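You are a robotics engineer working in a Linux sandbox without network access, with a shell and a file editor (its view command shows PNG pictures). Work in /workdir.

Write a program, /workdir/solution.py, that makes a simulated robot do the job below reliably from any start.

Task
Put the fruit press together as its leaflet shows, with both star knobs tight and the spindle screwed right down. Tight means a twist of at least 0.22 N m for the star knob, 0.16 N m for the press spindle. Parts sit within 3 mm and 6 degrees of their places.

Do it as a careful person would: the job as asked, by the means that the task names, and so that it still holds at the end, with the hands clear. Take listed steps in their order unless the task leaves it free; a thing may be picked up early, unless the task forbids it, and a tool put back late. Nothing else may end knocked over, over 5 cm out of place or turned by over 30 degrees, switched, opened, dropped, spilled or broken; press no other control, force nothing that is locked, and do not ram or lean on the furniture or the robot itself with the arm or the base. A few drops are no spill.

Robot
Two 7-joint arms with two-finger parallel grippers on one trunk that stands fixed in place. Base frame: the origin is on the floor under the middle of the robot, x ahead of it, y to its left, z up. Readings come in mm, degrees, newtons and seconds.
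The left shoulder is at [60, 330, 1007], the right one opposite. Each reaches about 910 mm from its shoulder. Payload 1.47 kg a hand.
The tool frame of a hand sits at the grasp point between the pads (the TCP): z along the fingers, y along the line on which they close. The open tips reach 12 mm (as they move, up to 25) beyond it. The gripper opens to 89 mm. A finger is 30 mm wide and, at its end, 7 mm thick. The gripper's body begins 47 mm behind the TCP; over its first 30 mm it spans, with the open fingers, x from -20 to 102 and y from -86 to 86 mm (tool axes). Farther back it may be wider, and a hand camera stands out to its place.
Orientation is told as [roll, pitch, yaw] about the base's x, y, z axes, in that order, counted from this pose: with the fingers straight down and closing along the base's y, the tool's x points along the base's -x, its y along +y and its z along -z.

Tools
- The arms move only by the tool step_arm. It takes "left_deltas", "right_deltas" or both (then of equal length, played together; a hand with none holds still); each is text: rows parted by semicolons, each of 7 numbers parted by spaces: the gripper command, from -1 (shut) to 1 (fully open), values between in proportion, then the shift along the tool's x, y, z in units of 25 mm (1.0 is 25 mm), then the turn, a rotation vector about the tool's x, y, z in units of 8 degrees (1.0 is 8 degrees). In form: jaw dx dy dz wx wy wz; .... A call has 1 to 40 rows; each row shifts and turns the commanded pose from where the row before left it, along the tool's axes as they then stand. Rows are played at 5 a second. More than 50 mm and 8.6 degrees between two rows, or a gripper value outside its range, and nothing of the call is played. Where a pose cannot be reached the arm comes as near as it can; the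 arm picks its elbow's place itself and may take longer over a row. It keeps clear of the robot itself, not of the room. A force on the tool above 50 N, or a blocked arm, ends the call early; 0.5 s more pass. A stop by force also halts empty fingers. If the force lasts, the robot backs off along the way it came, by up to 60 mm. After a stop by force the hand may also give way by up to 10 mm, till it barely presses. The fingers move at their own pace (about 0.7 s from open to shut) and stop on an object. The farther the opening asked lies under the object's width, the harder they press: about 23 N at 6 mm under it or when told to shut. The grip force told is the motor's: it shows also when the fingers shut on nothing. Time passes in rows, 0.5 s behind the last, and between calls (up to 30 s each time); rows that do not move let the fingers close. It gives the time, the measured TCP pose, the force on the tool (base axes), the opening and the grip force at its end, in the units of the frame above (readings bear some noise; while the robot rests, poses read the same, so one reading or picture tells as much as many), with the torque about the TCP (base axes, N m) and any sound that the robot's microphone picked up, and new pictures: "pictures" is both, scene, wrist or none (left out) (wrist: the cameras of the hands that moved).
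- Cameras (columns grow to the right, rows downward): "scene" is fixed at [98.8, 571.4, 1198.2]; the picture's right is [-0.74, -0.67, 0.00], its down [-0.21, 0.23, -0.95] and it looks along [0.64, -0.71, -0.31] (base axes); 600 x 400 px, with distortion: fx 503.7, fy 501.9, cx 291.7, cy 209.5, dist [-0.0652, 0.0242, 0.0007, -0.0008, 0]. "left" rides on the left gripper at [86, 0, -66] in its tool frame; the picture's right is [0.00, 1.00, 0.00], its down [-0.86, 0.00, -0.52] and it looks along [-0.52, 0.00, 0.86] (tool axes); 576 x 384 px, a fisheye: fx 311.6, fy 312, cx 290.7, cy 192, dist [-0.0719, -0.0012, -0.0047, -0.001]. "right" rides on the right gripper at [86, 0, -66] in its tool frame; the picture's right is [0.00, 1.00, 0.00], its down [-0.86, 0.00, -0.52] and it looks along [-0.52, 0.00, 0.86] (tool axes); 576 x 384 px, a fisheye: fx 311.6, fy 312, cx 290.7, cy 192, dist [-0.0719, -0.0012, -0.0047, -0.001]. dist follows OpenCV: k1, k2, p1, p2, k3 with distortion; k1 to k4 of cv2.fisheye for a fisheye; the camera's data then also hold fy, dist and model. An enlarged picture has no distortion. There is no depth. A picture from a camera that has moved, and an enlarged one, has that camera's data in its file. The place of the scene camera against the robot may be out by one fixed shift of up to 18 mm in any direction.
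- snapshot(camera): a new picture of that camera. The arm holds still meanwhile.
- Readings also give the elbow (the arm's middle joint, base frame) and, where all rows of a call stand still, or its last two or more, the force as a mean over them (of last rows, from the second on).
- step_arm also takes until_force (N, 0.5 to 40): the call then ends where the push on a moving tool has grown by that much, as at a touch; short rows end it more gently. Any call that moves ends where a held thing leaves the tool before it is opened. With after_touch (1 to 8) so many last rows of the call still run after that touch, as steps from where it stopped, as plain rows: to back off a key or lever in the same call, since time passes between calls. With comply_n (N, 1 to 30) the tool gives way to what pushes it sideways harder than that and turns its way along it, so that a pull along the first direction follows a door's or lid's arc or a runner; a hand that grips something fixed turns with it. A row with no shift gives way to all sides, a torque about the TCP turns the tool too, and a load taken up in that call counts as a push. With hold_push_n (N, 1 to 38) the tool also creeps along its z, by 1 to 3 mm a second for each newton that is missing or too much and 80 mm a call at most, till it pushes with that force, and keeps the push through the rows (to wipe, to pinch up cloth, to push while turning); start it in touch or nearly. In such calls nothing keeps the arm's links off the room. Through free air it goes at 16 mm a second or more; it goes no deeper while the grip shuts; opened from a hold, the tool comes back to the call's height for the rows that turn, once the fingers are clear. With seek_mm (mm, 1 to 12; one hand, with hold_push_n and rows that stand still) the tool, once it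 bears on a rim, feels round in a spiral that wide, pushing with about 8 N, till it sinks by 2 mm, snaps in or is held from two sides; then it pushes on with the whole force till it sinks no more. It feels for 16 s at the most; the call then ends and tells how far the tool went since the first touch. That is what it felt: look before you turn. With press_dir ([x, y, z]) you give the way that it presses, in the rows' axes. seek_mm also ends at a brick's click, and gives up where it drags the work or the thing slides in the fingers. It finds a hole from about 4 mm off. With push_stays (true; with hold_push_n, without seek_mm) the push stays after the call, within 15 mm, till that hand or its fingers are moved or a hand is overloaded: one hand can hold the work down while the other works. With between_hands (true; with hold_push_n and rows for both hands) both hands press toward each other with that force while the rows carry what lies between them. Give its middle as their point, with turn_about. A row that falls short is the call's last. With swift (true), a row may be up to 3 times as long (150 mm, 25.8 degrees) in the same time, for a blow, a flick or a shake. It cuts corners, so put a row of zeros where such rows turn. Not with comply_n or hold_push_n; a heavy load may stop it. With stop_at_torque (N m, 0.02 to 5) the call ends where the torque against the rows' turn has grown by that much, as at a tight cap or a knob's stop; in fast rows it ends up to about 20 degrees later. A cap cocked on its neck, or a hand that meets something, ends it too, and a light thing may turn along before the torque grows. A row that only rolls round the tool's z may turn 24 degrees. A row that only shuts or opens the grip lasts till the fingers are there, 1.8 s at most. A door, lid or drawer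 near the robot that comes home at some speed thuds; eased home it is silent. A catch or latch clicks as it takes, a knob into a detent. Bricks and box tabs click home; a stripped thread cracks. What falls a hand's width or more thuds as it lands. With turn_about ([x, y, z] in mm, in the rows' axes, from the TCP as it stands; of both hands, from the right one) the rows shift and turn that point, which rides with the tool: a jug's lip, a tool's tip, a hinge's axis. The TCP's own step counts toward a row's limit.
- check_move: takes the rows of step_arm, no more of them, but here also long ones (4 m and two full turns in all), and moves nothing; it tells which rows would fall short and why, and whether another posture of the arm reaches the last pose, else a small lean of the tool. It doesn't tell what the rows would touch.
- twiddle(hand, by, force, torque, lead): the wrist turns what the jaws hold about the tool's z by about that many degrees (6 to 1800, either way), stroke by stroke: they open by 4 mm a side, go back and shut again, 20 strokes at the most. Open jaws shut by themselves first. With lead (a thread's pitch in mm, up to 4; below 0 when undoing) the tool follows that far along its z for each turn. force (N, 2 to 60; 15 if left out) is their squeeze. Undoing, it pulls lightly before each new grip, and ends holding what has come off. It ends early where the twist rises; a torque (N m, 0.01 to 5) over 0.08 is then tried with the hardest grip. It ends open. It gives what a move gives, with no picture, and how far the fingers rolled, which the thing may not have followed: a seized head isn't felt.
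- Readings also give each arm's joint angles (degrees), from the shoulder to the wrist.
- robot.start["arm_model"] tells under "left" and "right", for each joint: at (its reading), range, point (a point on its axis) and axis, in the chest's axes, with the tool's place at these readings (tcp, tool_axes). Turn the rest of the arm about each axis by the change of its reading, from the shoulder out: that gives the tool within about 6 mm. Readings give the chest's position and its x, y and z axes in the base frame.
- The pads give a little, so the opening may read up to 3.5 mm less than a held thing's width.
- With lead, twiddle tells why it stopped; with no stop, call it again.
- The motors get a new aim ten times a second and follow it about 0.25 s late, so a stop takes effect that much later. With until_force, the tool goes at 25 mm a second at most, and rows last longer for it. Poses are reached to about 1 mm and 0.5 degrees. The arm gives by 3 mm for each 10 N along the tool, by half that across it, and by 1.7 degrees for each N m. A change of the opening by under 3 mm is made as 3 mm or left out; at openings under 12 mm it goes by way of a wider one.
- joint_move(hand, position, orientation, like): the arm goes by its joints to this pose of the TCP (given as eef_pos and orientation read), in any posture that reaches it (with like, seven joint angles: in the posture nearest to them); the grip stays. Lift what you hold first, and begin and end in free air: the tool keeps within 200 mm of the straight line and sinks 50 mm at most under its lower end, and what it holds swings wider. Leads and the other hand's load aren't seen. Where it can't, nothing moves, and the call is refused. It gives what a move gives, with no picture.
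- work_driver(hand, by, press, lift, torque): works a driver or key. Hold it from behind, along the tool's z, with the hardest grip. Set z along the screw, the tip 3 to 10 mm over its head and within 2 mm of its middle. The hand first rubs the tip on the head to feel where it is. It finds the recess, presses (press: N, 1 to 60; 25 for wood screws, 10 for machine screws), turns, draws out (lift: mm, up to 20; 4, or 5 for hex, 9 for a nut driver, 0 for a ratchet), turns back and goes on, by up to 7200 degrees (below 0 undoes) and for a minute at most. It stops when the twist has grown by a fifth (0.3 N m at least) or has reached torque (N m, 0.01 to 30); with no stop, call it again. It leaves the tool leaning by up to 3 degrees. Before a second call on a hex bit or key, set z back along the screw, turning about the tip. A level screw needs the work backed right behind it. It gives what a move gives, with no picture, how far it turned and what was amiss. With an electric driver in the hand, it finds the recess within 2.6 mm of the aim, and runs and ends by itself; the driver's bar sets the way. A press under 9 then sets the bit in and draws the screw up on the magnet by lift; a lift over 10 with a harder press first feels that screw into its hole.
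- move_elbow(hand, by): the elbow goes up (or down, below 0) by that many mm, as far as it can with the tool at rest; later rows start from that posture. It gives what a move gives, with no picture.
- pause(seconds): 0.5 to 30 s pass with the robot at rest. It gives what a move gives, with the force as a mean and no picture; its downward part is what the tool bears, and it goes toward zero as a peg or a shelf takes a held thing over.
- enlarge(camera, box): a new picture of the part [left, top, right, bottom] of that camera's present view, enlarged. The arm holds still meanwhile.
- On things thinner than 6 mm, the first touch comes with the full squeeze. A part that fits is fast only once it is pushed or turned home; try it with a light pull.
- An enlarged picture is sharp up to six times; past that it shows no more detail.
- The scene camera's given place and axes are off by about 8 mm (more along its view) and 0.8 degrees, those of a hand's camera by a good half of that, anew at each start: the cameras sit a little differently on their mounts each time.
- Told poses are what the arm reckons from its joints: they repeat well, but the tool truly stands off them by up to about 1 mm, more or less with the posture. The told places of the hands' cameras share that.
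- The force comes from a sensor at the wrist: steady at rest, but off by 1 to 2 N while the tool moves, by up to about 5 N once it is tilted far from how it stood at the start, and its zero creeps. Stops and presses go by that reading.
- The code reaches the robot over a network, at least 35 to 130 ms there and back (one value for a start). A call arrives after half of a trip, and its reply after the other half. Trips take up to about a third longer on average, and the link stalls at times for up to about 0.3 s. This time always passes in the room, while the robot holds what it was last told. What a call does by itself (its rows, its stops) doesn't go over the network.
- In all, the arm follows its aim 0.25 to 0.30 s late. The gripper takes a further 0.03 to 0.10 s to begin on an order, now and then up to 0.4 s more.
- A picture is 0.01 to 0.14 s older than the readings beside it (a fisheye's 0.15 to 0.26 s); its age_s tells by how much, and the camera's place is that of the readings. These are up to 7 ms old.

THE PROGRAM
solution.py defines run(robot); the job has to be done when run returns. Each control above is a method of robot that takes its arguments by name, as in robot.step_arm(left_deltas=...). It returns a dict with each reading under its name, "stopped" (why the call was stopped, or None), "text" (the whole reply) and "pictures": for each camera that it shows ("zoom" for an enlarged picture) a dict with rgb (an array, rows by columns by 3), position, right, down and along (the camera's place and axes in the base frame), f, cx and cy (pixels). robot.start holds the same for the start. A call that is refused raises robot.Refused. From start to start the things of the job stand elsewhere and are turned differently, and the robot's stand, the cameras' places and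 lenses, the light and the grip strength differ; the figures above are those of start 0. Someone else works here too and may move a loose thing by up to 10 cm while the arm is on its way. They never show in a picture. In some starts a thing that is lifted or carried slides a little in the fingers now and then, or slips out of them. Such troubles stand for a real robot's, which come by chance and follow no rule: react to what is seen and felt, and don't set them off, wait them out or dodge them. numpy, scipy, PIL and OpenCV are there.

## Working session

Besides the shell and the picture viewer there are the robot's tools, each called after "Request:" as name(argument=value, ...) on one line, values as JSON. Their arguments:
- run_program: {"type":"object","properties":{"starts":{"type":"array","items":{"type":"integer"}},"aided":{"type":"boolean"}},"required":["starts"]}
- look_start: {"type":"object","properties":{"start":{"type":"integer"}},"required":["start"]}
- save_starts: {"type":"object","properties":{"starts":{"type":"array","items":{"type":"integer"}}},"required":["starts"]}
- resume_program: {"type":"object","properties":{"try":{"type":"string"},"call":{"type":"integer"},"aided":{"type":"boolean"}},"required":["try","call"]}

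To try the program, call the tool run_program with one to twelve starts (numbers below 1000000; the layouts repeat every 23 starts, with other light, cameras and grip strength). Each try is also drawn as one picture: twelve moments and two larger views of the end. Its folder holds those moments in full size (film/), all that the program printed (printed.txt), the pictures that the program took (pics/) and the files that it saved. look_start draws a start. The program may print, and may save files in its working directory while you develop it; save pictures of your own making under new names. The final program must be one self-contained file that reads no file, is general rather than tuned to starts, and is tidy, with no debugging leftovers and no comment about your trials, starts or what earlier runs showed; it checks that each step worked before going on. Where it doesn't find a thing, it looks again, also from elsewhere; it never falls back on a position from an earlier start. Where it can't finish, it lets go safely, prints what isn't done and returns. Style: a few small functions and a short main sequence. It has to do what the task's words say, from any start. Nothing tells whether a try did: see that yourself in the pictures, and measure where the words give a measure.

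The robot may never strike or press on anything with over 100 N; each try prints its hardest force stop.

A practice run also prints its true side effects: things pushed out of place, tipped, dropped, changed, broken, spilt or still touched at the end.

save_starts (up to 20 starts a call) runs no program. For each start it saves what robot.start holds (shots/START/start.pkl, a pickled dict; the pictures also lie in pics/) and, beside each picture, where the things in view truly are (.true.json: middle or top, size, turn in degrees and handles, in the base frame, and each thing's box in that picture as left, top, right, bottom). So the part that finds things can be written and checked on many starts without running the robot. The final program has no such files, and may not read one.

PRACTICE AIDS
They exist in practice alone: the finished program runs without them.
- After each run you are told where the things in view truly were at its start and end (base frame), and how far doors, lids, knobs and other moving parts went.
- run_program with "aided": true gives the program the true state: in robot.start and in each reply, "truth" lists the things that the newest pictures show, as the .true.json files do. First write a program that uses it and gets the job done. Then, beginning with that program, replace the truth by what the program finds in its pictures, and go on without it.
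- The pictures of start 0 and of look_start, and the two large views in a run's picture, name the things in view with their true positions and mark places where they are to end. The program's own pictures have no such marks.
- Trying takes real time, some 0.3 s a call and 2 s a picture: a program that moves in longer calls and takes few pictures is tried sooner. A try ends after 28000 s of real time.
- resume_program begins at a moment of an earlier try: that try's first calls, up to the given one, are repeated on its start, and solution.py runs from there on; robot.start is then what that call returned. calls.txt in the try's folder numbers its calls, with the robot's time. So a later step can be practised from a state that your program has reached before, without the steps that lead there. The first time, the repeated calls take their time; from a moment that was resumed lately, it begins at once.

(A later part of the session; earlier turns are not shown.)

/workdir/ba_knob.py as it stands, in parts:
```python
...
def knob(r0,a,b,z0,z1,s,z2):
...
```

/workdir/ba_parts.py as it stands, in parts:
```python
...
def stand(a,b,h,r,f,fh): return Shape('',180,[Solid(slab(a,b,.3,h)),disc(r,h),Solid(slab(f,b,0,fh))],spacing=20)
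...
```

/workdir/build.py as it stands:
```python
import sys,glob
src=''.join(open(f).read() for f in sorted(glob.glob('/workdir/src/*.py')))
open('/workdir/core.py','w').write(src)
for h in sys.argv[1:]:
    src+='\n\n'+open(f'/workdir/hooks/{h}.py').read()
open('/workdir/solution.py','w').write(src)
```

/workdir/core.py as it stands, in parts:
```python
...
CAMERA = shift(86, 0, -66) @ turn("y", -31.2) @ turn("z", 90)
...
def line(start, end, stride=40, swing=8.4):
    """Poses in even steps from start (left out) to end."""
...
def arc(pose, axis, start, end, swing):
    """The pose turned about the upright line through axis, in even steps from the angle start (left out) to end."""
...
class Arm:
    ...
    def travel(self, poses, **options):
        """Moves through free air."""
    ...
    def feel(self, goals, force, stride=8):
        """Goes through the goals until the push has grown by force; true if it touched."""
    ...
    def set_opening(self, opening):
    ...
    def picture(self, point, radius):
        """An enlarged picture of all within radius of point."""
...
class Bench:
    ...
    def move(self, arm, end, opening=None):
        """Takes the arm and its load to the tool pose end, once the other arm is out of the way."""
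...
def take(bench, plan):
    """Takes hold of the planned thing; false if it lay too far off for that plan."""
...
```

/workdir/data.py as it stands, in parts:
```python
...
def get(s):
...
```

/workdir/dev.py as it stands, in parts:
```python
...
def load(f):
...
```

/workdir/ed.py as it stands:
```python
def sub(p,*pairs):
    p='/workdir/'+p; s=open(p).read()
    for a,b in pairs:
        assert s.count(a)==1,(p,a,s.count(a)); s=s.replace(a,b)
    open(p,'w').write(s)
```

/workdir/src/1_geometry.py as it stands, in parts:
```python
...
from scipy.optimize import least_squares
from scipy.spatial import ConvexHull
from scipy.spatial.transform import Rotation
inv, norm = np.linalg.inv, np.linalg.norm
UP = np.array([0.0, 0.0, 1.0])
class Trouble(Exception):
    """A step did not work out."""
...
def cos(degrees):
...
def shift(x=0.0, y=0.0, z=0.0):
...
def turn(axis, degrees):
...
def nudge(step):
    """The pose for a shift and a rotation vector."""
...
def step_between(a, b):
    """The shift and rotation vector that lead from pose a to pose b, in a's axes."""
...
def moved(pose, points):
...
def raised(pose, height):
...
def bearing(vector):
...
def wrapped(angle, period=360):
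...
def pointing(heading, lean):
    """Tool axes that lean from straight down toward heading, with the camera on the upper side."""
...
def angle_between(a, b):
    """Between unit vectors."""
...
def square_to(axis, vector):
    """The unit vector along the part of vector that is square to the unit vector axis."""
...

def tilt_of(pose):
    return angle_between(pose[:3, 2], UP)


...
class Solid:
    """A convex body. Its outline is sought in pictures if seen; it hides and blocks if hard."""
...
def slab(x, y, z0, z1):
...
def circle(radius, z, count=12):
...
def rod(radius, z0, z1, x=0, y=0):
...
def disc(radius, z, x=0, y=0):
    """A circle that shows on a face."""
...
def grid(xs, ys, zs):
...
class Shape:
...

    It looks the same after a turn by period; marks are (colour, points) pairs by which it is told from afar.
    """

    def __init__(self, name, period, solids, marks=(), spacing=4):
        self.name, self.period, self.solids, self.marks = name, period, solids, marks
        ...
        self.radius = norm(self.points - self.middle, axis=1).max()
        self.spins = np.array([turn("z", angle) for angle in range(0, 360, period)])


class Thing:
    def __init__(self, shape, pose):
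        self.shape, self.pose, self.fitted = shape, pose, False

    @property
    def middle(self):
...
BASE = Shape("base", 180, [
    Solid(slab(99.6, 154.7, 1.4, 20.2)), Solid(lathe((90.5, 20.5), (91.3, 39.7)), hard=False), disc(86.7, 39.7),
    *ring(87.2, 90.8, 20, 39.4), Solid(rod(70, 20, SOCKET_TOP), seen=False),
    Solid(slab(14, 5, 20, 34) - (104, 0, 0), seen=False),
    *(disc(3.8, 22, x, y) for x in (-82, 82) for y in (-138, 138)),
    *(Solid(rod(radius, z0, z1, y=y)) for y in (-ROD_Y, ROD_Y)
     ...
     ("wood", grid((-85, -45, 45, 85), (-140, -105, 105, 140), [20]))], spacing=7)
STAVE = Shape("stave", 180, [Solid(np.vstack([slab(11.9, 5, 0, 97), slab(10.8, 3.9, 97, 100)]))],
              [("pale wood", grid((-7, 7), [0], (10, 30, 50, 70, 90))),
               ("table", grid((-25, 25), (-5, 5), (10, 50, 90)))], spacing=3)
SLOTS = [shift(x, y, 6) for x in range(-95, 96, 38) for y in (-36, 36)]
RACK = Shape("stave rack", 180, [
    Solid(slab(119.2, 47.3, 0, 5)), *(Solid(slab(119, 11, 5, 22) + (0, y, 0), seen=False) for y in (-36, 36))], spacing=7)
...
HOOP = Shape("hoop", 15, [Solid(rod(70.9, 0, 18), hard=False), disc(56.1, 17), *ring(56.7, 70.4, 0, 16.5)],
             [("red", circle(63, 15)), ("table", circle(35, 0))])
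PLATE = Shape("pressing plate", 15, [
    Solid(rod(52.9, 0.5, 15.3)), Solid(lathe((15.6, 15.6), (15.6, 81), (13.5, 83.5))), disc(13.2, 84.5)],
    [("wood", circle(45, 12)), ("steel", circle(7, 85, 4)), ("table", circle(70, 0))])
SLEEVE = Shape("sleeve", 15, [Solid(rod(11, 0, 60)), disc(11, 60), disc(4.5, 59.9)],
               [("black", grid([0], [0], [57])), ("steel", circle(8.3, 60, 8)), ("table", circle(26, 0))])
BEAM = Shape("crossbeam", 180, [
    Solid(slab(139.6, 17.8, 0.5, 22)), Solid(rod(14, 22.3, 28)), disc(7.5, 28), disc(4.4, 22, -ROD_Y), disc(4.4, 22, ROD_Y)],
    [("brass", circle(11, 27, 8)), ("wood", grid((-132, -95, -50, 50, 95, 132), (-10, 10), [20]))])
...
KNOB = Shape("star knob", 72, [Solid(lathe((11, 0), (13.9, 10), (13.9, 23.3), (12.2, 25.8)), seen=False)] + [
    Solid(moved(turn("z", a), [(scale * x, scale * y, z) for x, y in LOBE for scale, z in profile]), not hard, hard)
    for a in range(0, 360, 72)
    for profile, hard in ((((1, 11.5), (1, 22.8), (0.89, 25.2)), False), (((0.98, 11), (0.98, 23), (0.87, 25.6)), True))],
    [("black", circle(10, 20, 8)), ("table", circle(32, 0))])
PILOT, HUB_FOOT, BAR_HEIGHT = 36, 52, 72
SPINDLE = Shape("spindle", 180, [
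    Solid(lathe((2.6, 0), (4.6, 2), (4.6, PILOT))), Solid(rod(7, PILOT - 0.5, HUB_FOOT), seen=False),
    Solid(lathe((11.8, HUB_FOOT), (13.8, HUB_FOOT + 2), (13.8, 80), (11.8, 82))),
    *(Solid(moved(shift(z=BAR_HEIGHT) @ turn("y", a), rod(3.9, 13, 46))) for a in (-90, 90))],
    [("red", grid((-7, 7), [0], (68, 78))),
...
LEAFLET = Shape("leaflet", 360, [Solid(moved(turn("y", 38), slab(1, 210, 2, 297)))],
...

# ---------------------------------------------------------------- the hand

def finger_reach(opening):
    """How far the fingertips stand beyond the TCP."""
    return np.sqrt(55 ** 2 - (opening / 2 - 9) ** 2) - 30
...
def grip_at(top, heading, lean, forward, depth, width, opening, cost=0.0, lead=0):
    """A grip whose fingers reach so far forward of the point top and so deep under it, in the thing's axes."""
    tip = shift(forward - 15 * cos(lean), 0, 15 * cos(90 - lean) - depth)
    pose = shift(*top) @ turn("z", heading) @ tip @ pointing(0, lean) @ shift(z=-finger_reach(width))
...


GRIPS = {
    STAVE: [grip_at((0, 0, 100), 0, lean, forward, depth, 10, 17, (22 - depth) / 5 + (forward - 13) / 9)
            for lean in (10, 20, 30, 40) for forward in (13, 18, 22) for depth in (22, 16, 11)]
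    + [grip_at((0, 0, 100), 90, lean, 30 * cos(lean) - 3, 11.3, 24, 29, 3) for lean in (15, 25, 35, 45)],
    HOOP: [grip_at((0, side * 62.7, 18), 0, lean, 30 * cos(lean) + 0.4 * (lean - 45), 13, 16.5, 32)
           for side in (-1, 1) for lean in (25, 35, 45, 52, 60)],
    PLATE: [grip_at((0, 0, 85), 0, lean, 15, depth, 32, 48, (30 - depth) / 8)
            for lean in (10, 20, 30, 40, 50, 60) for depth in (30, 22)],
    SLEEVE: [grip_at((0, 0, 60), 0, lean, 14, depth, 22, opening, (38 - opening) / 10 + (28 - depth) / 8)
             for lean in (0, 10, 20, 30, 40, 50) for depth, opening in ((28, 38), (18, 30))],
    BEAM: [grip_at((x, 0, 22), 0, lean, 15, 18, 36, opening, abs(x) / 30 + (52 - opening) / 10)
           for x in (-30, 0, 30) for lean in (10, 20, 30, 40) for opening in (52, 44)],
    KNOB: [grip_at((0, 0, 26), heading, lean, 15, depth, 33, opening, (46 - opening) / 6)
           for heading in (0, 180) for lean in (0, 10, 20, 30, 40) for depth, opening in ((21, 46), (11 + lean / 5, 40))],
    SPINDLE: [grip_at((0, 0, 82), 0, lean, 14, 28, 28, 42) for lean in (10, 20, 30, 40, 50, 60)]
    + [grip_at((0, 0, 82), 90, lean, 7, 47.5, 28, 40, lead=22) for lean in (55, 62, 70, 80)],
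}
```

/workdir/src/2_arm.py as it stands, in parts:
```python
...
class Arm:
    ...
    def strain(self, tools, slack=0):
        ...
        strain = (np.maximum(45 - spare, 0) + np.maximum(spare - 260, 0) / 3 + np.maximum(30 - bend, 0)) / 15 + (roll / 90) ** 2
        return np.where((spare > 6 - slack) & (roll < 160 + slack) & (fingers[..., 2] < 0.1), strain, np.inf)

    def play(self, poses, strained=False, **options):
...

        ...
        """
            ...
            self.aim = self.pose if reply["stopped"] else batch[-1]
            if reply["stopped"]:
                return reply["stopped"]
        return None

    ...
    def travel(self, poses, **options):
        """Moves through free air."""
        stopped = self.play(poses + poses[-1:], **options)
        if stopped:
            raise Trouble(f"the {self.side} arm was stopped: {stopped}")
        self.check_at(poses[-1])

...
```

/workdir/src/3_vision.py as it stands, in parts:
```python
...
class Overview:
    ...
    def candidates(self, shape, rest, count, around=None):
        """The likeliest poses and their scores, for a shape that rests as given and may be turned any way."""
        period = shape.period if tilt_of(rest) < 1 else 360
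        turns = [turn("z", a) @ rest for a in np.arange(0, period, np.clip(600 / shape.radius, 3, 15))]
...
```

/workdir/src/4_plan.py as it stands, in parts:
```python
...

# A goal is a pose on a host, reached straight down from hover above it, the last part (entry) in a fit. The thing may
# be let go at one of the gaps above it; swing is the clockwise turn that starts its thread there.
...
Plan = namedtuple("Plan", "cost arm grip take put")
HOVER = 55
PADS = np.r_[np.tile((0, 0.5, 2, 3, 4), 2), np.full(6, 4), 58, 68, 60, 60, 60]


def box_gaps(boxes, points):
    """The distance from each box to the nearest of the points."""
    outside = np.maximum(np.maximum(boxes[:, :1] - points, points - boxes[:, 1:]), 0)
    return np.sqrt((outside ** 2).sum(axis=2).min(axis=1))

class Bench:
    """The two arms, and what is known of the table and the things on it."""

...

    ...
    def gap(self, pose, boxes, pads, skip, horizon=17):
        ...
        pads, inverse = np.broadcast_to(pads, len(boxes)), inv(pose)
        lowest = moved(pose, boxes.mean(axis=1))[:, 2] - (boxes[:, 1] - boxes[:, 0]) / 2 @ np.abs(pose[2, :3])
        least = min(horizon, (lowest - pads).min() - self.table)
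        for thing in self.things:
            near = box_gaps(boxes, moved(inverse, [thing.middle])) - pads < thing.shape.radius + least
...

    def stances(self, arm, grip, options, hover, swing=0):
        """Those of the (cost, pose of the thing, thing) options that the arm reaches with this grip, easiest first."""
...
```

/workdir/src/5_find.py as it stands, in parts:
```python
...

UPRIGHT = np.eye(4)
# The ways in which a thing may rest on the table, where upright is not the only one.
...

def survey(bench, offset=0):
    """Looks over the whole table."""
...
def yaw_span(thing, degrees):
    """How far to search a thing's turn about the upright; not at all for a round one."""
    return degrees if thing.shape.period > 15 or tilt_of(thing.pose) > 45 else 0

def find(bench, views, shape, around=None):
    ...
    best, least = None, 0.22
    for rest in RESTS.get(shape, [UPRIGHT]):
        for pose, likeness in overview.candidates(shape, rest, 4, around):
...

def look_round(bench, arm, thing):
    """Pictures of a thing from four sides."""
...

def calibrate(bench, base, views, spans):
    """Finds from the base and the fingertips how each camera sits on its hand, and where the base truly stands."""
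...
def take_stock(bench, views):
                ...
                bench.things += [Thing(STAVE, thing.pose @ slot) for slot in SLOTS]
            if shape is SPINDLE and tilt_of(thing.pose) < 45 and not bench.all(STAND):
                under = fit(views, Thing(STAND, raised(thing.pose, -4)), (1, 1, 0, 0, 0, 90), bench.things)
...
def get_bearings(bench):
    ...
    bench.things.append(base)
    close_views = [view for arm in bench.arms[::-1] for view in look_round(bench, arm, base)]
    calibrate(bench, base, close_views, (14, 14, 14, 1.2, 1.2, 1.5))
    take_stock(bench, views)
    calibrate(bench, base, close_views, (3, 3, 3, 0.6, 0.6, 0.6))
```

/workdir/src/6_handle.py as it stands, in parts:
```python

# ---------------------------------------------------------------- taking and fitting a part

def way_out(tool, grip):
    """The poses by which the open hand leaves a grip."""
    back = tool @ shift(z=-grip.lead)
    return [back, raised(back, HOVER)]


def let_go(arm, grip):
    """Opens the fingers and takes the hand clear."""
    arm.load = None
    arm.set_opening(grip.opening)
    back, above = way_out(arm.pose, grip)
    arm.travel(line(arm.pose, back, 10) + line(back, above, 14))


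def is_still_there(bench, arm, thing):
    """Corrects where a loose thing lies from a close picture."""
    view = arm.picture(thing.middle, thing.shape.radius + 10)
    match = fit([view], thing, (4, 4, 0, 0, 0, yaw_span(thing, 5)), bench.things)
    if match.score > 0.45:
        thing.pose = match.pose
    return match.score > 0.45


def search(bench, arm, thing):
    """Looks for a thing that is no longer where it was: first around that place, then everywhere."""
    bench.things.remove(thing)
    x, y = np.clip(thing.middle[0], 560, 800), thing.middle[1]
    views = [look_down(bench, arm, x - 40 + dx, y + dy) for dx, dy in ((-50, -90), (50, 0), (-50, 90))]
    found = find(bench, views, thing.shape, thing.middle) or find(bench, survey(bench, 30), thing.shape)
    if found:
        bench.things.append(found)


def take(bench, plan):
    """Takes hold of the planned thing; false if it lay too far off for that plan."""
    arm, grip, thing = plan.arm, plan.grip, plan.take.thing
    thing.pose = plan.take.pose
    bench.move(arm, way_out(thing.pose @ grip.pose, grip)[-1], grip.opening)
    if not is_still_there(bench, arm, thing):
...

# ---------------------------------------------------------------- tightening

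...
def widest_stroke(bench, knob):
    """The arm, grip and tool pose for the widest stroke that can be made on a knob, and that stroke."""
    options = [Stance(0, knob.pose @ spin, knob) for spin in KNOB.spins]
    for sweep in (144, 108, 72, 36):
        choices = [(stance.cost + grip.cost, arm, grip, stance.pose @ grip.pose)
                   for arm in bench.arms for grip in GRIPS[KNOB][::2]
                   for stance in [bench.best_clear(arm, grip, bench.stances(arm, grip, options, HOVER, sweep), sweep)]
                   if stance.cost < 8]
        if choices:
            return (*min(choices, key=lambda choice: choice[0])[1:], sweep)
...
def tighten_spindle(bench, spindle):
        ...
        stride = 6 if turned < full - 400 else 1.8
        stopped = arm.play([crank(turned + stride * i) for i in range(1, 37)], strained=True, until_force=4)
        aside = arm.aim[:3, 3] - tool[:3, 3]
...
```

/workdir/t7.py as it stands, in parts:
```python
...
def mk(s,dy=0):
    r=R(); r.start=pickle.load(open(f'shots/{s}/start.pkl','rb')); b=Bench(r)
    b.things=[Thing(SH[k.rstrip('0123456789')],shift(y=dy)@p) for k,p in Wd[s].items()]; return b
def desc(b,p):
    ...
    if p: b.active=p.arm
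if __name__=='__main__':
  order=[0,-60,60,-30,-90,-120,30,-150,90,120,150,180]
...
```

```bash
cd /workdir; cp -r src tmp/src_014; python - <<'E'
from ed import sub
sub('src/1_geometry.py',
('''def tilt_of(pose):
    return angle_between(pose[:3, 2], UP)
''','''def is_upright(pose):
    """On either end."""
    return abs(pose[2, 2]) > 0.97


def overturned(height):
    """The pose that puts a thing of this height on its head."""
    return shift(z=height) @ turn("x", 180)
'''),
('''    It looks the same after a turn by period; marks are (colour, points) pairs by which it is told from afar.
    """

    def __init__(self, name, period, solids, marks=(), spacing=4):''','''    It is the same after a turn by period, and on its head if both ends are alike. Marks are (colour, points) pairs
    by which it is told from afar.
    """

    def __init__(self, name, period, solids, marks=(), spacing=4, ends_alike=False):'''),
('''        self.spins = np.array([turn("z", angle) for angle in range(0, 360, period)])
''','''        self.spins = [turn("z", angle) for angle in range(0, 360, period)]
        self.spins += [overturned(2 * self.middle[2]) @ spin for spin in self.spins if ends_alike]

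    def lying(self, axes):
        """The pose in which it lies, so turned, on the level zero with its middle over the origin."""
        pose = axes @ shift(*-self.middle)
        return raised(pose, -moved(pose, self.points)[:, 2].min())
'''),
('''        self.shape, self.pose, self.fitted = shape, pose, False
''','''        self.shape, self.pose = shape, pose
        self.fitted = self.astray = self.in_doubt = False
'''),
('''[Solid(np.vstack([slab(11.9, 5, 0, 97), slab(10.8, 3.9, 97, 100)]))],''','''[Solid(np.vstack([slab(11.9, 5, 3, 97), slab(10.8, 3.9, 0, 100)]))],'''),
('''(10, 50, 90)))], spacing=3)''','''(10, 50, 90)))], spacing=3, ends_alike=True)'''),
('''[Solid(rod(11, 0, 60)), disc(11, 60), disc(4.5, 59.9)],''','''[Solid(rod(11, 0, 60)), disc(11, 60), disc(4.5, 59.9), disc(11, 0), disc(4.5, 0.08)],'''),
('''("table", circle(26, 0))])''','''("table", circle(26, 0))], ends_alike=True)'''),
('''

# ---------------------------------------------------------------- the hand
''','''
# The ways in which a part can be put down on the table.
UPRIGHT, ON_HEAD, ON_FACE, ON_END = np.eye(4), turn("x", 180), turn("x", 90), turn("y", 90)
RESTS = {shape: [UPRIGHT if axes is UPRIGHT else shape.lying(axes) for axes in ways] for shape, ways in {
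    STAVE: (UPRIGHT, ON_FACE, ON_END), HOOP: (UPRIGHT, ON_HEAD, ON_FACE), PLATE: (UPRIGHT, turn("x", 119)),
    SLEEVE: (UPRIGHT, ON_FACE), BEAM: (UPRIGHT, ON_FACE, ON_HEAD, ON_END), KNOB: (UPRIGHT, ON_HEAD, ON_FACE),
    SPINDLE: (ON_FACE,)}.items()}


# ---------------------------------------------------------------- the hand
'''),
('''GRIPS = {
''','''def all_round(top, heading, forward, depth, width, leans=(35, 45, 55, 67, 79, 90), frames=(UPRIGHT,)):
    """Grips by which a thing can be taken lying and be turned over, with the camera on either side."""
    return [Grip(frame @ grip_at(top, heading, lean, forward, depth, width, 0).pose @ turn("z", roll), width, width + 13, 5, 20)
            for lean in leans for roll in (0, 180) for frame in frames]


GRIPS = {
'''),
('''for lean in (15, 25, 35, 45)],
''','''for lean in (15, 25, 35, 45)]
    + [grip for heading, forward, width in ((90, 2.5, 24), (0, 8, 10)) for depth in (32, 65, 98)
       for grip in all_round((0, 0, 100), heading, forward, depth, width)],
'''),
('''for lean in (25, 35, 45, 52, 60)],
''','''for lean in (25, 35, 45, 52, 60)]
    + [grip for side in (-1, 1)
       for grip in all_round((0, side * 62.7, 18), 0, 21, 13, 16.5, (35, 45, 55), (UPRIGHT, overturned(18)))],
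'''),
('''for depth in (30, 22)],
''','''for depth in (30, 22)]
    + all_round((0, 0, 85), 0, 11, 32, 32, (60, 70, 80, 90)),
'''),
('''((28, 38), (18, 30))],
''','''((28, 38), (18, 30))]
    + all_round((0, 0, 60), 0, 8, 32, 22) + all_round((0, 0, 60), 0, 8, 58, 22),
'''),
('''for opening in (52, 44)],
''','''for opening in (52, 44)]
    + [grip for x in (-110, -45, 45, 110) for grip in all_round((x, 0, 22), 0, 15, 18, 36, (20, 40, 55), (UPRIGHT, overturned(22)))
       + all_round((x, 0, 18), 0, 15, 28, 22, (20, 40, 55), (shift(z=11) @ ON_FACE,))],
'''),
('''(11 + lean / 5, 40))],
''','''(11 + lean / 5, 40))]
    + [grip for heading in (90, 270)
       for grip in all_round((0, 0, 26), heading, 12, 23, 33, (15, 35, 55, 75), (UPRIGHT, overturned(26)))],
'''),
('''    + [grip_at((0, 0, 82), 90, lean, 7, 47.5, 28, 40, lead=22) for lean in (55, 62, 70, 80)],
''','''    + all_round((0, 0, 82), 90, 7, 47.5, 28, (55, 62, 70, 80, 90, 105, 120)),
'''),
('''    tip = shift(forward - 15 * cos(lean), 0, 15 * cos(90 - lean) - depth)''','''    tip = shift(forward - 15 * abs(cos(lean)), 0, 15 * cos(90 - lean) - depth)'''),
)
sub('src/2_arm.py',
('roll < 160 + slack','roll < 168 + slack'),
('''            if reply["stopped"]:
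                return reply["stopped"]
''','''            if self.load and (self.width < 4 or "left the tool" in (reply["stopped"] or "")):
                lost, self.load = self.load, None
                lost.in_doubt = True
                raise Trouble(f"the {lost.shape.name} slipped out of the fingers")
            if reply["stopped"]:
                return reply["stopped"]
'''),
('''        stopped = self.play(poses + poses[-1:], **options)
''','''        stopped = self.play(poses + poses[-1:], **options)
        self.aim = self.pose
'''),
)
sub('src/3_vision.py',('if tilt_of(rest) < 1 else','if is_upright(rest) else'))
s=open('src/4_plan.py').read()
a=s.index('# A goal is'); b=s.index('PADS =')
s=s[:a]+'''HOVER = 55
# A goal is a pose on a host, reached straight down from hover above it, the last part (entry) in a fit. The thing may
# be let go at one of the gaps above it; swing is the clockwise turn that starts its thread there.
Goal = namedtuple("Goal", "host pose hover entry gaps swing", defaults=(HOVER, 0, (0,), 0))
Stance = namedtuple("Stance", "cost pose thing gap", defaults=(0,))
Leg = namedtuple("Leg", "arm grip take put goal")
'''+s[b:]
s=s.replace('''class Bench:''','''def lowest(poses, boxes, pads):
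    """The level of the lowest of the padded boxes at each of the poses."""
    up = poses[..., 2, :3]
    return poses[..., 2, 3] + (up @ boxes.mean(axis=1).T - np.abs(up) @ (boxes[:, 1] - boxes[:, 0]).T / 2 - pads).min(axis=-1)


def way_out(tool, grip):
    """The poses by which the open hand leaves a grip."""
    back = tool @ shift(z=-grip.lead)
    return [back, raised(back, HOVER)]


def stances_at(goal, shape, thing=None):
    """The poses in which a thing may be let go at a goal."""
    spins = [turn("z", angle) for angle in range(0, 360, 15)] if goal.swing else shape.spins
    return [Stance(gap / 4, raised(goal.pose, gap) @ spin, thing, gap) for gap in goal.gaps for spin in spins]


def cheapest_way(costs, fees):
    """The (hold, place) pairs of the takes and puts that lead most cheaply from place 0 to place 1."""
    onward = np.where(np.arange(costs.shape[1]) == 1, 0, np.inf)
    for _ in range(5):
        puts = costs + onward
        takes = costs + (fees + puts.min(axis=1))[:, None]
        onward[2:] = takes.min(axis=0)[2:]
    way, place = [], 0
    while place != 1 and np.isfinite(takes[:, place].min()):
        hold = takes[:, place].argmin()
        way += [(hold, place), (hold, puts[hold].argmin())]
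        place = way[-1][1]
    return way


class Bench:''')
s=s.replace('''        lowest = moved(pose, boxes.mean(axis=1))[:, 2] - (boxes[:, 1] - boxes[:, 0]) / 2 @ np.abs(pose[2, :3])
        least = min(horizon, (lowest - pads).min() - self.table)
''','''        least = min(horizon, lowest(pose, boxes, pads) - self.table)
''')
a=s.index('    def stances(self')
s=s[:a]+'''    def stations(self, shape, skip):
        """Goals at which a thing can be put down to be gripped anew: the freest spots of the table, or its stand."""
        taken = np.vstack([moved(thing.pose, thing.shape.points[::5]) for thing in self.things if thing is not skip])
        goals = [Goal(stand, raised(stand.pose, 4), HOVER, PILOT) for stand in self.all(STAND) if shape is SPINDLE]
        for y in range(-480, 481, 120):
            spots = grid(range(540, 741, 20), range(y - 50, y + 51, 20), [self.table])
            rooms = np.minimum(KDTree(taken[:, :2]).query(spots[:, :2])[0], np.minimum(spots[:, 0] - 470, 780 - spots[:, 0]) + 20)
            for rest in RESTS[shape]:
                if rooms.max() > norm(moved(rest, shape.points)[:, :2], axis=1).max() + 20:
                    goals += [Goal(None, shift(*spots[rooms.argmax()]) @ turn("z", angle) @ rest)
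                              for angle in range(0, shape.period if is_upright(rest) else 360, 20)]
        return goals

    def efforts(self, grips, stances, goal):
        """How awkward it is for each arm and grip (rows) to hold a thing at each of a goal's stances."""
        poses, grips = np.array([stance.pose for stance in stances]), np.array([grip.pose for grip in grips])[:, None]
        tools = np.array([poses @ grips, shift(z=goal.hover) @ poses @ grips, poses @ turn("z", -goal.swing) @ grips])
        costs = 4 * np.abs(tools[0, ..., 2, 1]) + [stance.cost for stance in stances]
        costs[lowest(tools[0], hand_boxes(24), 0) < self.table] = np.inf
        return np.vstack([costs + arm.strain(tools).max(axis=0) for arm in self.arms])

    def room(self, arm, grip, stance, swing):
        """How much room the hand has at a stance: open and shut, through the swing, and on its way in."""
        tools = [stance.pose @ turn("z", -angle) @ grip.pose for angle in np.arange(0, swing + 1, 20)]
        trials = [(tool, opening, stance.thing) for tool in tools for opening in (grip.opening, grip.width)]
        trials += [(raised(way_out(tools[0], grip)[0], height), grip.opening, None) for height in (0, 18, 36) if grip.lead]
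        room = 15
        for trial in trials:
            room = min(room, self.clearance(arm, *trial)) if room > 1.5 else room
        return room

    def best_clear(self, arm, grip, stances, efforts, swing=0):
        """The best of the stances in which the hand has room; tight ones cost more."""
        best = Stance(np.inf, None, None)
        for i in itertools.takewhile(lambda i: efforts[i] < best.cost, np.argsort(efforts)):
            room = self.room(arm, grip, stances[i], swing)
            if room > 1.5 and efforts[i] + 4 / room < best.cost:
                best = stances[i]._replace(cost=efforts[i] + 4 / room)
        return best

    def plan(self, things, goal, failures):
        """The first leg of the easiest way to bring one of the things to the goal, by stations if need be, or None.

        A thing that has gone astray comes first. Room is checked only for the ways that look best.
        """
        shape, only = things[0].shape, things[0] if len(things) == 1 else None
        holds, goals = list(itertools.product(self.arms, GRIPS[shape])), [Goal(None, None), goal, *self.stations(shape, only)]
        places = [[Stance(40 * (not thing.astray), thing.pose @ spin, thing) for thing in things for spin in shape.spins]]
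        places += [stances_at(place, shape, only) for place in goals[1:]]
        efforts = [self.efforts(GRIPS[shape], stances, place) for stances, place in zip(places, goals)]
        costs, checked = np.column_stack([effort.min(axis=1) for effort in efforts]), {}
        costs[:, 2:] += 2.5
        fees = [6 + grip.cost + (arm is not self.active)
                + sum(2 + 3 * (leg.grip is grip) for leg in failures if leg.arm is arm) for arm, grip in holds]
        while way := cheapest_way(costs, fees):
            if all(step in checked for step in way):
                leg = Leg(*holds[way[0][0]], checked[way[0]], checked[way[1]], goals[way[1][1]])
                if self.route(leg.arm, raised(leg.take.pose @ leg.grip.pose, HOVER), raised(
                        leg.put.pose @ leg.grip.pose, leg.goal.hover), leg.grip.width, leg.take.thing, leg.grip.pose):
                    return leg
                costs[way[1]] = np.inf
            for hold, place in set(way) - set(checked):
                checked[hold, place] = self.best_clear(*holds[hold], places[place], efforts[place][hold], goals[place].swing)
                costs[hold, place] = checked[hold, place].cost
        return None

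    def stowing(self, leg):
        """The leg that puts the load of an unfinished one down at the handiest station."""
        thing, grip = leg.take.thing, leg.grip._replace(pose=leg.arm.grip)
        puts = [(self.best_clear(leg.arm, grip, stances, self.efforts([grip], stances, goal)[self.arms.index(leg.arm)]), goal)
                for goal in self.stations(thing.shape, thing) for stances in [stances_at(goal, thing.shape, thing)]]
        puts = [(put, goal) for put, goal in puts if put.pose is not None]
        if not puts:
            raise Trouble(f"no place to put the {thing.shape.name} down")
        return Leg(leg.arm, grip, leg.take, *min(puts, key=lambda pair: pair[0].cost + norm(step_between(thing.pose, pair[0].pose)[3:]) / 20))
'''
open('src/4_plan.py','w').write(s)
sub('src/1_geometry.py',('import ConvexHull','import ConvexHull, KDTree'))
E
python -V; sed -n 1,12p data.py; python -c "
import pickle;W=pickle.load(open('/workdir/tmp/worlds.pkl','rb'));print(W.keys()); print(W[0].keys())"
```

```text
Python 3.13.15
from ba import *
MOUNTS=pickle.load(open('tmp/mounts.pkl','rb'))
def get(s):
    D=pickle.load(open(f'runs/010_start{s}/log.pkl','rb'))
    V=[mkview(l,MOUNTS[s,l['hand']]) for l in D['log']]
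    return D,V,[V[i] for i in(0,1,2,7,8,9)]
dict_keys([0, 1, 3, 4, 5, 6])
dict_keys(['base', 'rack', 'leaflet', 'hoop', 'plate', 'beam', 'sleeve0', 'sleeve1', 'knob0', 'knob1', 'spindle', 'stand', 'stave0', 'stave1', 'stave2', 'stave3', 'stave4', 'stave5', 'stave6', 'stave7', 'stave8', 'stave9', 'stave10', 'stave11'])
```

```bash
cd /workdir; python - <<'E'
from ed import sub
s=open('src/5_find.py').read()
a=s.index('UPRIGHT = np.eye'); b=s.index('def survey')
s=s[:a]+'''def look_from(bench, arm, tool, point, radius):
    """A picture of all within radius of point, from the nearest pose to tool that the arm reaches in the clear."""
    outward = square_to(UP, tool[:3, 3] - arm.shoulder)
    for _ in range(50):
        if not np.isfinite(arm.strain(shift(*13 * outward) @ tool)):
            tool = shift(*-8 * outward) @ tool
        elif bench.clearance(arm, tool, 30) < 17:
            tool = raised(tool, 10)
    bench.move(arm, tool, 0)
    return arm.picture(moved(tool @ CAMERA, (0, 0, 400)) if point is None else point, radius)


def look_down(bench, arm, x, y):
    """A wide picture from high over this place."""
    return look_from(bench, arm, shift(x, y, bench.table + 340) @ pointing(0, 31), None, 1000)


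def look_round(bench, arm, point, radius, distance, sides):
    """Pictures of a place from several sides, each given as a heading away from the arm's and a lean."""
    tools = [pointing(bearing(point - arm.shoulder) + aside, lean) for aside, lean in sides]
    return [look_from(bench, arm, shift(*point - moved(tool @ CAMERA, (0, 0, distance))) @ tool, point, radius) for tool in tools]


'''+s[b:]
a=s.index('def look_round(bench, arm, thing)'); b=s.index('def calibrate')
s=s[:a]+s[b:]
s=s.replace('or tilt_of(thing.pose) > 45 else','or not is_upright(thing.pose) else')
s=s.replace('RESTS.get(shape, [UPRIGHT])','[shift(z=4), *RESTS[SPINDLE]] if shape is SPINDLE else [UPRIGHT]')
s=s.replace('and tilt_of(thing.pose) < 45 and','and is_upright(thing.pose) and')
s=s.replace('''    close_views = [view for arm in bench.arms[::-1] for view in look_round(bench, arm, base)]
''','''    close_views = [view for arm in bench.arms[::-1] for view in
                   look_round(bench, arm, base.pose[:3, 3] + 50 * UP, 200, 330, ((-50, 38), (0, 10), (50, 38), (0, 45)))]
''')
s+='''

def examine(bench, thing):
    """Measures from all sides how a thing lies; false if it is not there."""
    arm = min(bench.arms, key=lambda arm: norm(thing.middle - arm.shoulder))
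    views = look_round(bench, arm, thing.middle, thing.shape.radius + 25, 220 + thing.shape.radius, SIDES)
    match = fit(views, thing, (5, 5, 5, 4, 4, 4), bench.things)
    thing.pose = match.pose
    return match.score > 0.5


SIDES = (-65, 56), (0, 6), (65, 56), (0, 42)


def search(bench, thing):
    """Looks for a thing that is no longer where it was: first around that place, then everywhere."""
    bench.things.remove(thing)
    arm = min(bench.arms, key=lambda arm: norm(thing.middle - arm.shoulder))
    x, y = np.clip(thing.middle[0], 560, 800), thing.middle[1]
    views = [look_down(bench, arm, x - 40 + dx, y + dy) for dx, dy in ((-50, -90), (50, 0), (-50, 90))]
    found = find(bench, views, thing.shape, thing.middle) or find(bench, survey(bench, 30), thing.shape)
    if found:
        found.astray = True
        bench.things.append(found)
'''
open('src/5_find.py','w').write(s)

s=open('src/6_handle.py').read()
b=s.index('# ---------------------------------------------------------------- tightening')
s='''

# ---------------------------------------------------------------- taking and fitting a part

def let_go(arm, grip):
    """Opens the fingers and takes the hand clear."""
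    arm.load = None
    arm.set_opening(grip.opening)
    back, above = way_out(arm.pose, grip)
    arm.travel(line(arm.pose, back, 10) + line(back, above, 14))


def seen_at(bench, arm, thing, spans):
    """The thing's pose as a close picture shows it within the spans."""
    match = fit([arm.picture(thing.middle, thing.shape.radius + 12)], thing, spans, bench.things)
    if match.score < 0.45:
        thing.in_doubt = True
        raise Trouble(f"the {thing.shape.name} is not where it was")
    return match.pose


def take(bench, leg):
    """Takes hold of the leg's thing, where a last picture shows it, and lifts it."""
    arm, grip, thing = leg.arm, leg.grip, leg.take.thing
    thing.pose = leg.take.pose
    bench.move(arm, way_out(thing.pose @ grip.pose, grip)[-1], grip.opening)
    thing.pose = seen_at(bench, arm, thing, (4, 4, 0, 0, 0, yaw_span(thing, 5)))
    tool = thing.pose @ grip.pose
    if bench.clearance(arm, tool, grip.opening, thing) < 0.3:
        raise Trouble(f"no room for the fingers at the {thing.shape.name}")
    back, above = way_out(tool, grip)
    thing.in_doubt = True
    arm.travel(line(arm.pose, above) + line(above, raised(back, 40), 10))
    if arm.feel([back, tool], 6):
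        arm.travel([raised(arm.pose, 1.5)])
    offset = step_between(tool, arm.pose) * (1, 0, 1, 0, 1, 0)
    if norm(offset[:3]) < 5:
        arm.set_opening(0)
    if abs(arm.width + 1 - grip.width) > 4 or norm(offset[:3]) >= 5:
        let_go(arm, grip)
        raise Trouble(f"the {thing.shape.name} was missed")
    arm.load, arm.grip, thing.in_doubt = thing, grip.pose @ nudge(offset), False
    arm.travel(line(arm.pose, raised(arm.pose, 25), 8))


def gauge_load(bench, arm, spans):
    """Measures how the load sits in the fingers."""
    match = fit([arm.picture(arm.load.middle, arm.load.shape.radius + 15)], arm.load, spans, bench.things, arm.pose)
    if match.score > 0.45:
        arm.load.pose, arm.grip = match.pose, inv(match.pose) @ arm.pose


def sighted(bench, arm, goal):
    """The correction that a picture from here makes to the goal's place."""
    if not goal.host:
        return np.eye(4)
    match = fit([arm.picture(goal.pose[:3, 3], 150)], goal.host, (2.5, 2.5, 0, 0, 0, 0.6), bench.things)
    return match.pose @ inv(goal.host.pose) if match.score > 0.6 else np.eye(4)


def lower_in(arm, goal, seat, gap, seek):
    """Lowers the load to gap above the pose seat, feeling for the opening if it lands beside it; true if it went in."""
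    def height():
        return arm.load.pose[2, 3] - seat[2, 3]

    tool = seat @ arm.grip
    arm.travel(line(arm.pose, raised(tool, height())))
    touched = (arm.feel([raised(tool, goal.entry + 7)], 6)
               or arm.feel([raised(tool, goal.entry + 4), raised(tool, gap or -3)], 5, stride=3))
    if touched and goal.entry and height() > gap + 3:
        arm.play([arm.pose], hold_push_n=6, seek_mm=seek, press_dir=(-arm.pose[2, :3]).tolist())
    return not touched or height() < max(gap + 2, 10)


def thread_takes(arm, goal, hanging):
    """Turns the load clockwise; true if a light pull then shows that its thread holds."""
    axis = arm.load.pose[:3, 3]
    arm.play(arc(raised(arm.pose, -0.5), axis, 0, -goal.swing, 6), stop_at_torque=0.25)
    for _ in range(4):
        arm.play([raised(arm.pose, 2)])
        if hanging - arm.force[2] > 3:
            return True
    return False


def set_down(bench, leg):
    """Carries the load to the leg's goal, lets go of it there and looks that it stays."""
    arm, thing, goal = leg.arm, leg.arm.load, leg.goal
    seat = raised(leg.put.pose, -leg.put.gap)
    for spans, seek in (((1.5, 0.8, 1, 1, 1.5, 1), 4), ((8, 0.8, 12, 1, 12, 1), 6), ((3, 0.8, 3, 1, 3, 1), 9)):
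        bench.move(arm, raised(leg.put.pose, goal.hover) @ arm.grip)
        gauge_load(bench, arm, spans)
        hanging = arm.force[2]
        if (lower_in(arm, goal, sighted(bench, arm, goal) @ seat, leg.put.gap, seek)
                and (not goal.swing or thread_takes(arm, goal, hanging))):
            break
        arm.travel(line(arm.pose, raised(arm.pose, leg.put.pose[2, 3] + goal.hover - thing.pose[2, 3]), 10))
    else:
        raise Trouble(f"the {thing.shape.name} does not go in")
    thing.pose = seat @ turn("z", bearing((inv(seat) @ thing.pose)[:, 0]) if goal.swing else 0)
    thing.astray = True
    let_go(arm, leg.grip)
    seen_at(bench, arm, thing, (3, 3, 6, 1.5, 1.5, yaw_span(thing, 4)))


def is_at(thing, goal):
    """Whether a thing sits at the goal, however it is turned about its own axis."""
    return (norm(thing.middle - moved(goal.pose, thing.shape.middle)) < 4
            and abs(thing.pose[:3, 2] @ goal.pose[:3, 2]) > cos(5) and moved(thing.pose, thing.shape.middle)[2] > 0)


def put_in(bench, shape, goal):
    """Gets a part of this shape into the goal, whatever befalls it on the way, and returns it."""
    leg, failures = None, []
    while len(failures) < 8:
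        try:
            if leg and leg.arm.load:
                set_down(bench, bench.stowing(leg))
            for thing in [thing for thing in bench.things if thing.in_doubt]:
                search(bench, thing)
            for thing in bench.all(shape):
                if is_at(thing, goal):
                    thing.fitted = True
                    return thing
            leg = bench.all(shape) and bench.plan(bench.all(shape), goal, failures)
            if not leg:
                break
            take(bench, leg)
            set_down(bench, leg)
        except Trouble as trouble:
            print("Trying again, as", trouble)
            failures.append(leg)
    raise Trouble(f"a {shape.name} could not be brought to its place")


'''+s[b:]
s=s.replace('''    options = [Stance(0, knob.pose @ spin, knob) for spin in KNOB.spins]
    for sweep in (144, 108, 72, 36):
        choices = [(stance.cost + grip.cost, arm, grip, stance.pose @ grip.pose)
                   for arm in bench.arms for grip in GRIPS[KNOB][::2]
                   for stance in [bench.best_clear(arm, grip, bench.stances(arm, grip, options, HOVER, sweep), sweep)]
                   if stance.cost < 8]
''','''    stances, grips = [Stance(0, knob.pose @ spin, knob) for spin in KNOB.spins], GRIPS[KNOB][:20:2]
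    for sweep in (144, 108, 72, 36):
        efforts = bench.efforts(grips, stances, Goal(None, knob.pose, swing=sweep))
        choices = [(stance.cost + grip.cost, arm, grip, stance.pose @ grip.pose)
                   for (arm, grip), effort in zip(itertools.product(bench.arms, grips), efforts)
                   for stance in [bench.best_clear(arm, grip, stances, effort, sweep)] if stance.cost < 8]
''')
s=s.replace('for i in range(1, 37)], strained=True, until_force=4)','for i in range(1, 37)], until_force=4)')
s=s.replace(' and moved(thing.pose, thing.shape.middle)[2] > 0)',')')
open('src/6_handle.py','w').write(s)
E
python build.py; cat > t13.py <<'E'
"""offline planner test with fallen things"""
from data import *
import sys
Wd=pickle.load(open('tmp/worlds.pkl','rb'))
SH=dict(base=BASE,rack=RACK,leaflet=LEAFLET,hoop=HOOP,plate=PLATE,beam=BEAM,sleeve=SLEEVE,knob=KNOB,spindle=SPINDLE,stand=STAND,stave=STAVE)
class R: pass
def mk(s,dy=0):
    r=R(); r.start=pickle.load(open(f'shots/{s}/start.pkl','rb')); b=Bench(r)
    b.things=[Thing(SH[k.rstrip('0123456789')],shift(y=dy)@p) for k,p in Wd[s].items()]; return b
def tooldesc(arm,t): return '(%.0f %.0f %.0f) lean%.0f h%.0f rel%.0f %s'%(*t[:3,3],angle_between(t[:3,2],-UP),bearing(t[:3,2]),wrapped(bearing(t[:3,2])-bearing(t[:3,3]-arm.shoulder)),'camup' if t[2,0]>=0 else 'CAMLOW')
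def desc(p):
    g=p.grip
    return '%s g%d w%d take %s c%.1f | put %s c%.1f %s'%(p.arm.side[0],[x is g for x in GRIPS[p.take.thing.shape]].index(True),g.width,tooldesc(p.arm,p.take.pose@g.pose),p.take.cost%40,tooldesc(p.arm,p.put.pose@g.pose),p.put.cost,'' if p.goal.host else 'STATION up%.0f'%abs(p.goal.pose[2,2]))
def do(b,name,shape,goal,show=True):
    for n in range(6):
        t=time.time(); p=b.plan(b.all(shape),goal,[])
        if show or not p or p.goal is not goal or n: print(name.ljust(6),desc(p) if p else 'NONE','%.1fs'%(time.time()-t),flush=True)
        if not p: th=b.all(shape)[0]; break
        th=p.take.thing; th.pose=p.put.pose; th.astray=True; b.active=p.arm
        if p.goal is goal: break
    th.pose=goal.pose; th.fitted=True
    return n+1 if p else 0
def goals(b):
    H=b.all(BASE)[0]; B=H.pose
    return [(str(a),STAVE,Goal(H,B@turn('z',a)@shift(60,0,27)@turn('z',90),112,19,(0,5,9,14))) for a in [0,-60,60,-30,-90,-120,30,-150,90,120,150,180]]+[
     ('hoop',HOOP,Goal(H,B@shift(z=113),40,14,(0,5,9))),('plate',PLATE,Goal(H,B@shift(z=46),105,85)),
     *[('sleeve',SLEEVE,Goal(H,B@shift(0,y,100),106,92)) for y in(-118,118)],('beam',BEAM,Goal(H,B@shift(z=160)@turn('z',90),46,32)),
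     *[('knob',KNOB,Goal(H,B@shift(0,y,191),18,0,(0,),60)) for y in(118,-118)],('spind',SPINDLE,Goal(H,B@shift(z=152),52,36,(0,),int(os.environ.get('SW',60))))]
import os
if __name__=='__main__':
  for s in map(int,sys.argv[1:]):
    b=mk(s); print('start',s,b.all(BASE)[0].pose[:3,3])
    for name,shape,goal in goals(b): do(b,name,shape,goal,name in('30','spind'))
E
time python t13.py 3 5
```

```text
start 3 [ 725.71 -150.14  740.  ]
30     r g38 w24 take (701 98 864) lean35 h-0 rel-34 camup c2.3 | put (773 -123 899) lean35 h30 rel14 camup c5.9  2.0s
spind  NONE 0.5s
start 5 [ 724.95 -200.25  740.  ]
30     r g37 w24 take (706 48 864) lean25 h-0 rel-30 camup c2.1 | put (777 -170 899) lean25 h30 rel17 camup c5.2  1.3s
spind  r g7 w28 take (634 -593 776) lean35 h-9 rel15 camup c3.6 | put (709 -216 953) lean55 h45 rel35 CAMLOW c3.8  0.5s
real	0m40.051s
user	0m39.615s
sys	0m0.496s
```

```bash
cd /workdir; cat > t14.py <<'E'
from t13 import *
for s in (3,5,6):
    b=mk(s); G=goals(b)
    for name,shape,goal in G[:-1]:
        th=b.all(shape)[0]; th.pose=goal.pose; th.fitted=True
    sp=b.all(SPINDLE)[0]; print(s,sp.pose.round(2)[:3], [(t.shape.name,t.pose[:2,3].round()) for t in b.things if norm(t.middle-sp.middle)<200])
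    st=[Stance(0,sp.pose@x,sp) for x in SPINDLE.spins]; E=b.efforts(GRIPS[SPINDLE],st,Goal(None,None))
    for (arm,g),e in zip(itertools.product(b.arms,GRIPS[SPINDLE]),E):
        for i in range(2):
            if np.isfinite(e[i]): print('  ',arm.side,tooldesc(arm,st[i].pose@g.pose),e[i].round(1),b.room(arm,g,st[i],0))
E
python t14.py
```

```text
3 [[  -0.78   -0.      0.63  593.34]
 [   0.63   -0.      0.78 -427.15]
 [  -0.      1.      0.    754.  ]] [('spindle', array([ 593., -427.])), ('spindle stand', array([ 652., -420.]))]
   right (632 -380 776) lean35 h-129 rel-124 CAMLOW 0.3 -10.908283513236661
   right (632 -380 776) lean35 h-129 rel-124 camup 2.1 -10.908283513236455
   right (631 -381 776) lean28 h-129 rel-124 CAMLOW 0.3 -4.0
   right (631 -381 776) lean28 h-129 rel-124 camup 2.1 -4.0
   right (629 -383 775) lean20 h-129 rel-123 CAMLOW 0.3 -1.2575738244719545
   right (629 -383 775) lean20 h-129 rel-123 camup 2.0 -0.5
   right (627 -385 774) lean10 h-129 rel-123 CAMLOW 0.4 -0.5
   right (627 -385 774) lean10 h-129 rel-123 camup 2.0 -0.5
   right (624 -389 772) lean0 h-39 rel-33 camup 0.4 -0.5
   right (624 -389 772) lean0 h-39 rel-33 camup 1.9 -0.5
   right (620 -394 775) lean15 h51 rel58 camup 0.5 -0.5
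   right (620 -394 775) lean15 h51 rel58 CAMLOW 1.7 -0.5
   right (615 -400 776) lean30 h51 rel58 camup 0.7 -0.5
   right (615 -400 776) lean30 h51 rel58 CAMLOW 1.5 -0.5
5 [[  -0.16    0.     -0.99  694.63]
 [  -0.99   -0.      0.16 -603.07]
 [  -0.      1.      0.    754.  ]] [('spindle', array([ 695., -603.])), ('spindle stand', array([ 652., -470.]))]
   right (634 -593 776) lean35 h-9 rel15 CAMLOW 5.9 5.729854010818256
   right (634 -593 776) lean35 h-9 rel15 camup 2.9 5.729854010818138
   right (636 -593 776) lean28 h-9 rel15 CAMLOW 4.5 6.530528437214116
   right (636 -593 776) lean28 h-9 rel15 camup 1.5 6.530528437214116
   right (638 -594 775) lean20 h-9 rel15 CAMLOW 4.0 6.6579798566743875
   right (638 -594 775) lean20 h-9 rel15 camup 0.8 6.6579798566743875
   right (642 -594 774) lean10 h-9 rel15 CAMLOW 3.3 6.826351822333095
   right (642 -594 774) lean10 h-9 rel15 camup 0.0 6.826351822333095
   right (646 -595 772) lean0 h81 rel105 camup 3.4 7.0
   right (646 -595 772) lean0 h81 rel105 camup 0.0 7.0
6 [[   1.      0.     -0.02  606.75]
 [  -0.02    0.     -1.   -460.75]
 [  -0.      1.      0.    754.  ]] [('spindle', array([ 607., -461.])), ('spindle stand', array([ 652., -370.]))]
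   right (606 -522 776) lean35 h89 rel108 CAMLOW 0.5 5.729854010818168
   right (606 -522 776) lean35 h89 rel108 camup 1.7 5.729854010818197
   right (606 -520 776) lean28 h89 rel108 CAMLOW 0.5 6.530528437214116
   right (606 -520 776) lean28 h89 rel108 camup 1.7 6.530528437214116
   right (606 -518 775) lean20 h89 rel108 CAMLOW 0.6 6.657979856674274
   right (606 -518 775) lean20 h89 rel108 camup 1.6 6.657979856674274
   right (606 -514 774) lean10 h89 rel108 CAMLOW 0.6 6.826351822333095
   right (606 -514 774) lean10 h89 rel108 camup 1.5 6.826351822333095
   right (606 -510 772) lean0 h179 rel-163 camup 0.7 7.0
   right (606 -510 772) lean0 h179 rel-163 camup 1.4 7.0
   right (606 -503 775) lean15 h-91 rel-73 camup 0.8 6.741180954897459
   right (606 -503 775) lean15 h-91 rel-73 CAMLOW 1.3 6.741180954897459
   right (606 -496 776) lean30 h-91 rel-74 camup 1.0 6.5
   right (606 -496 776) lean30 h-91 rel-74 CAMLOW 1.1 6.5
```

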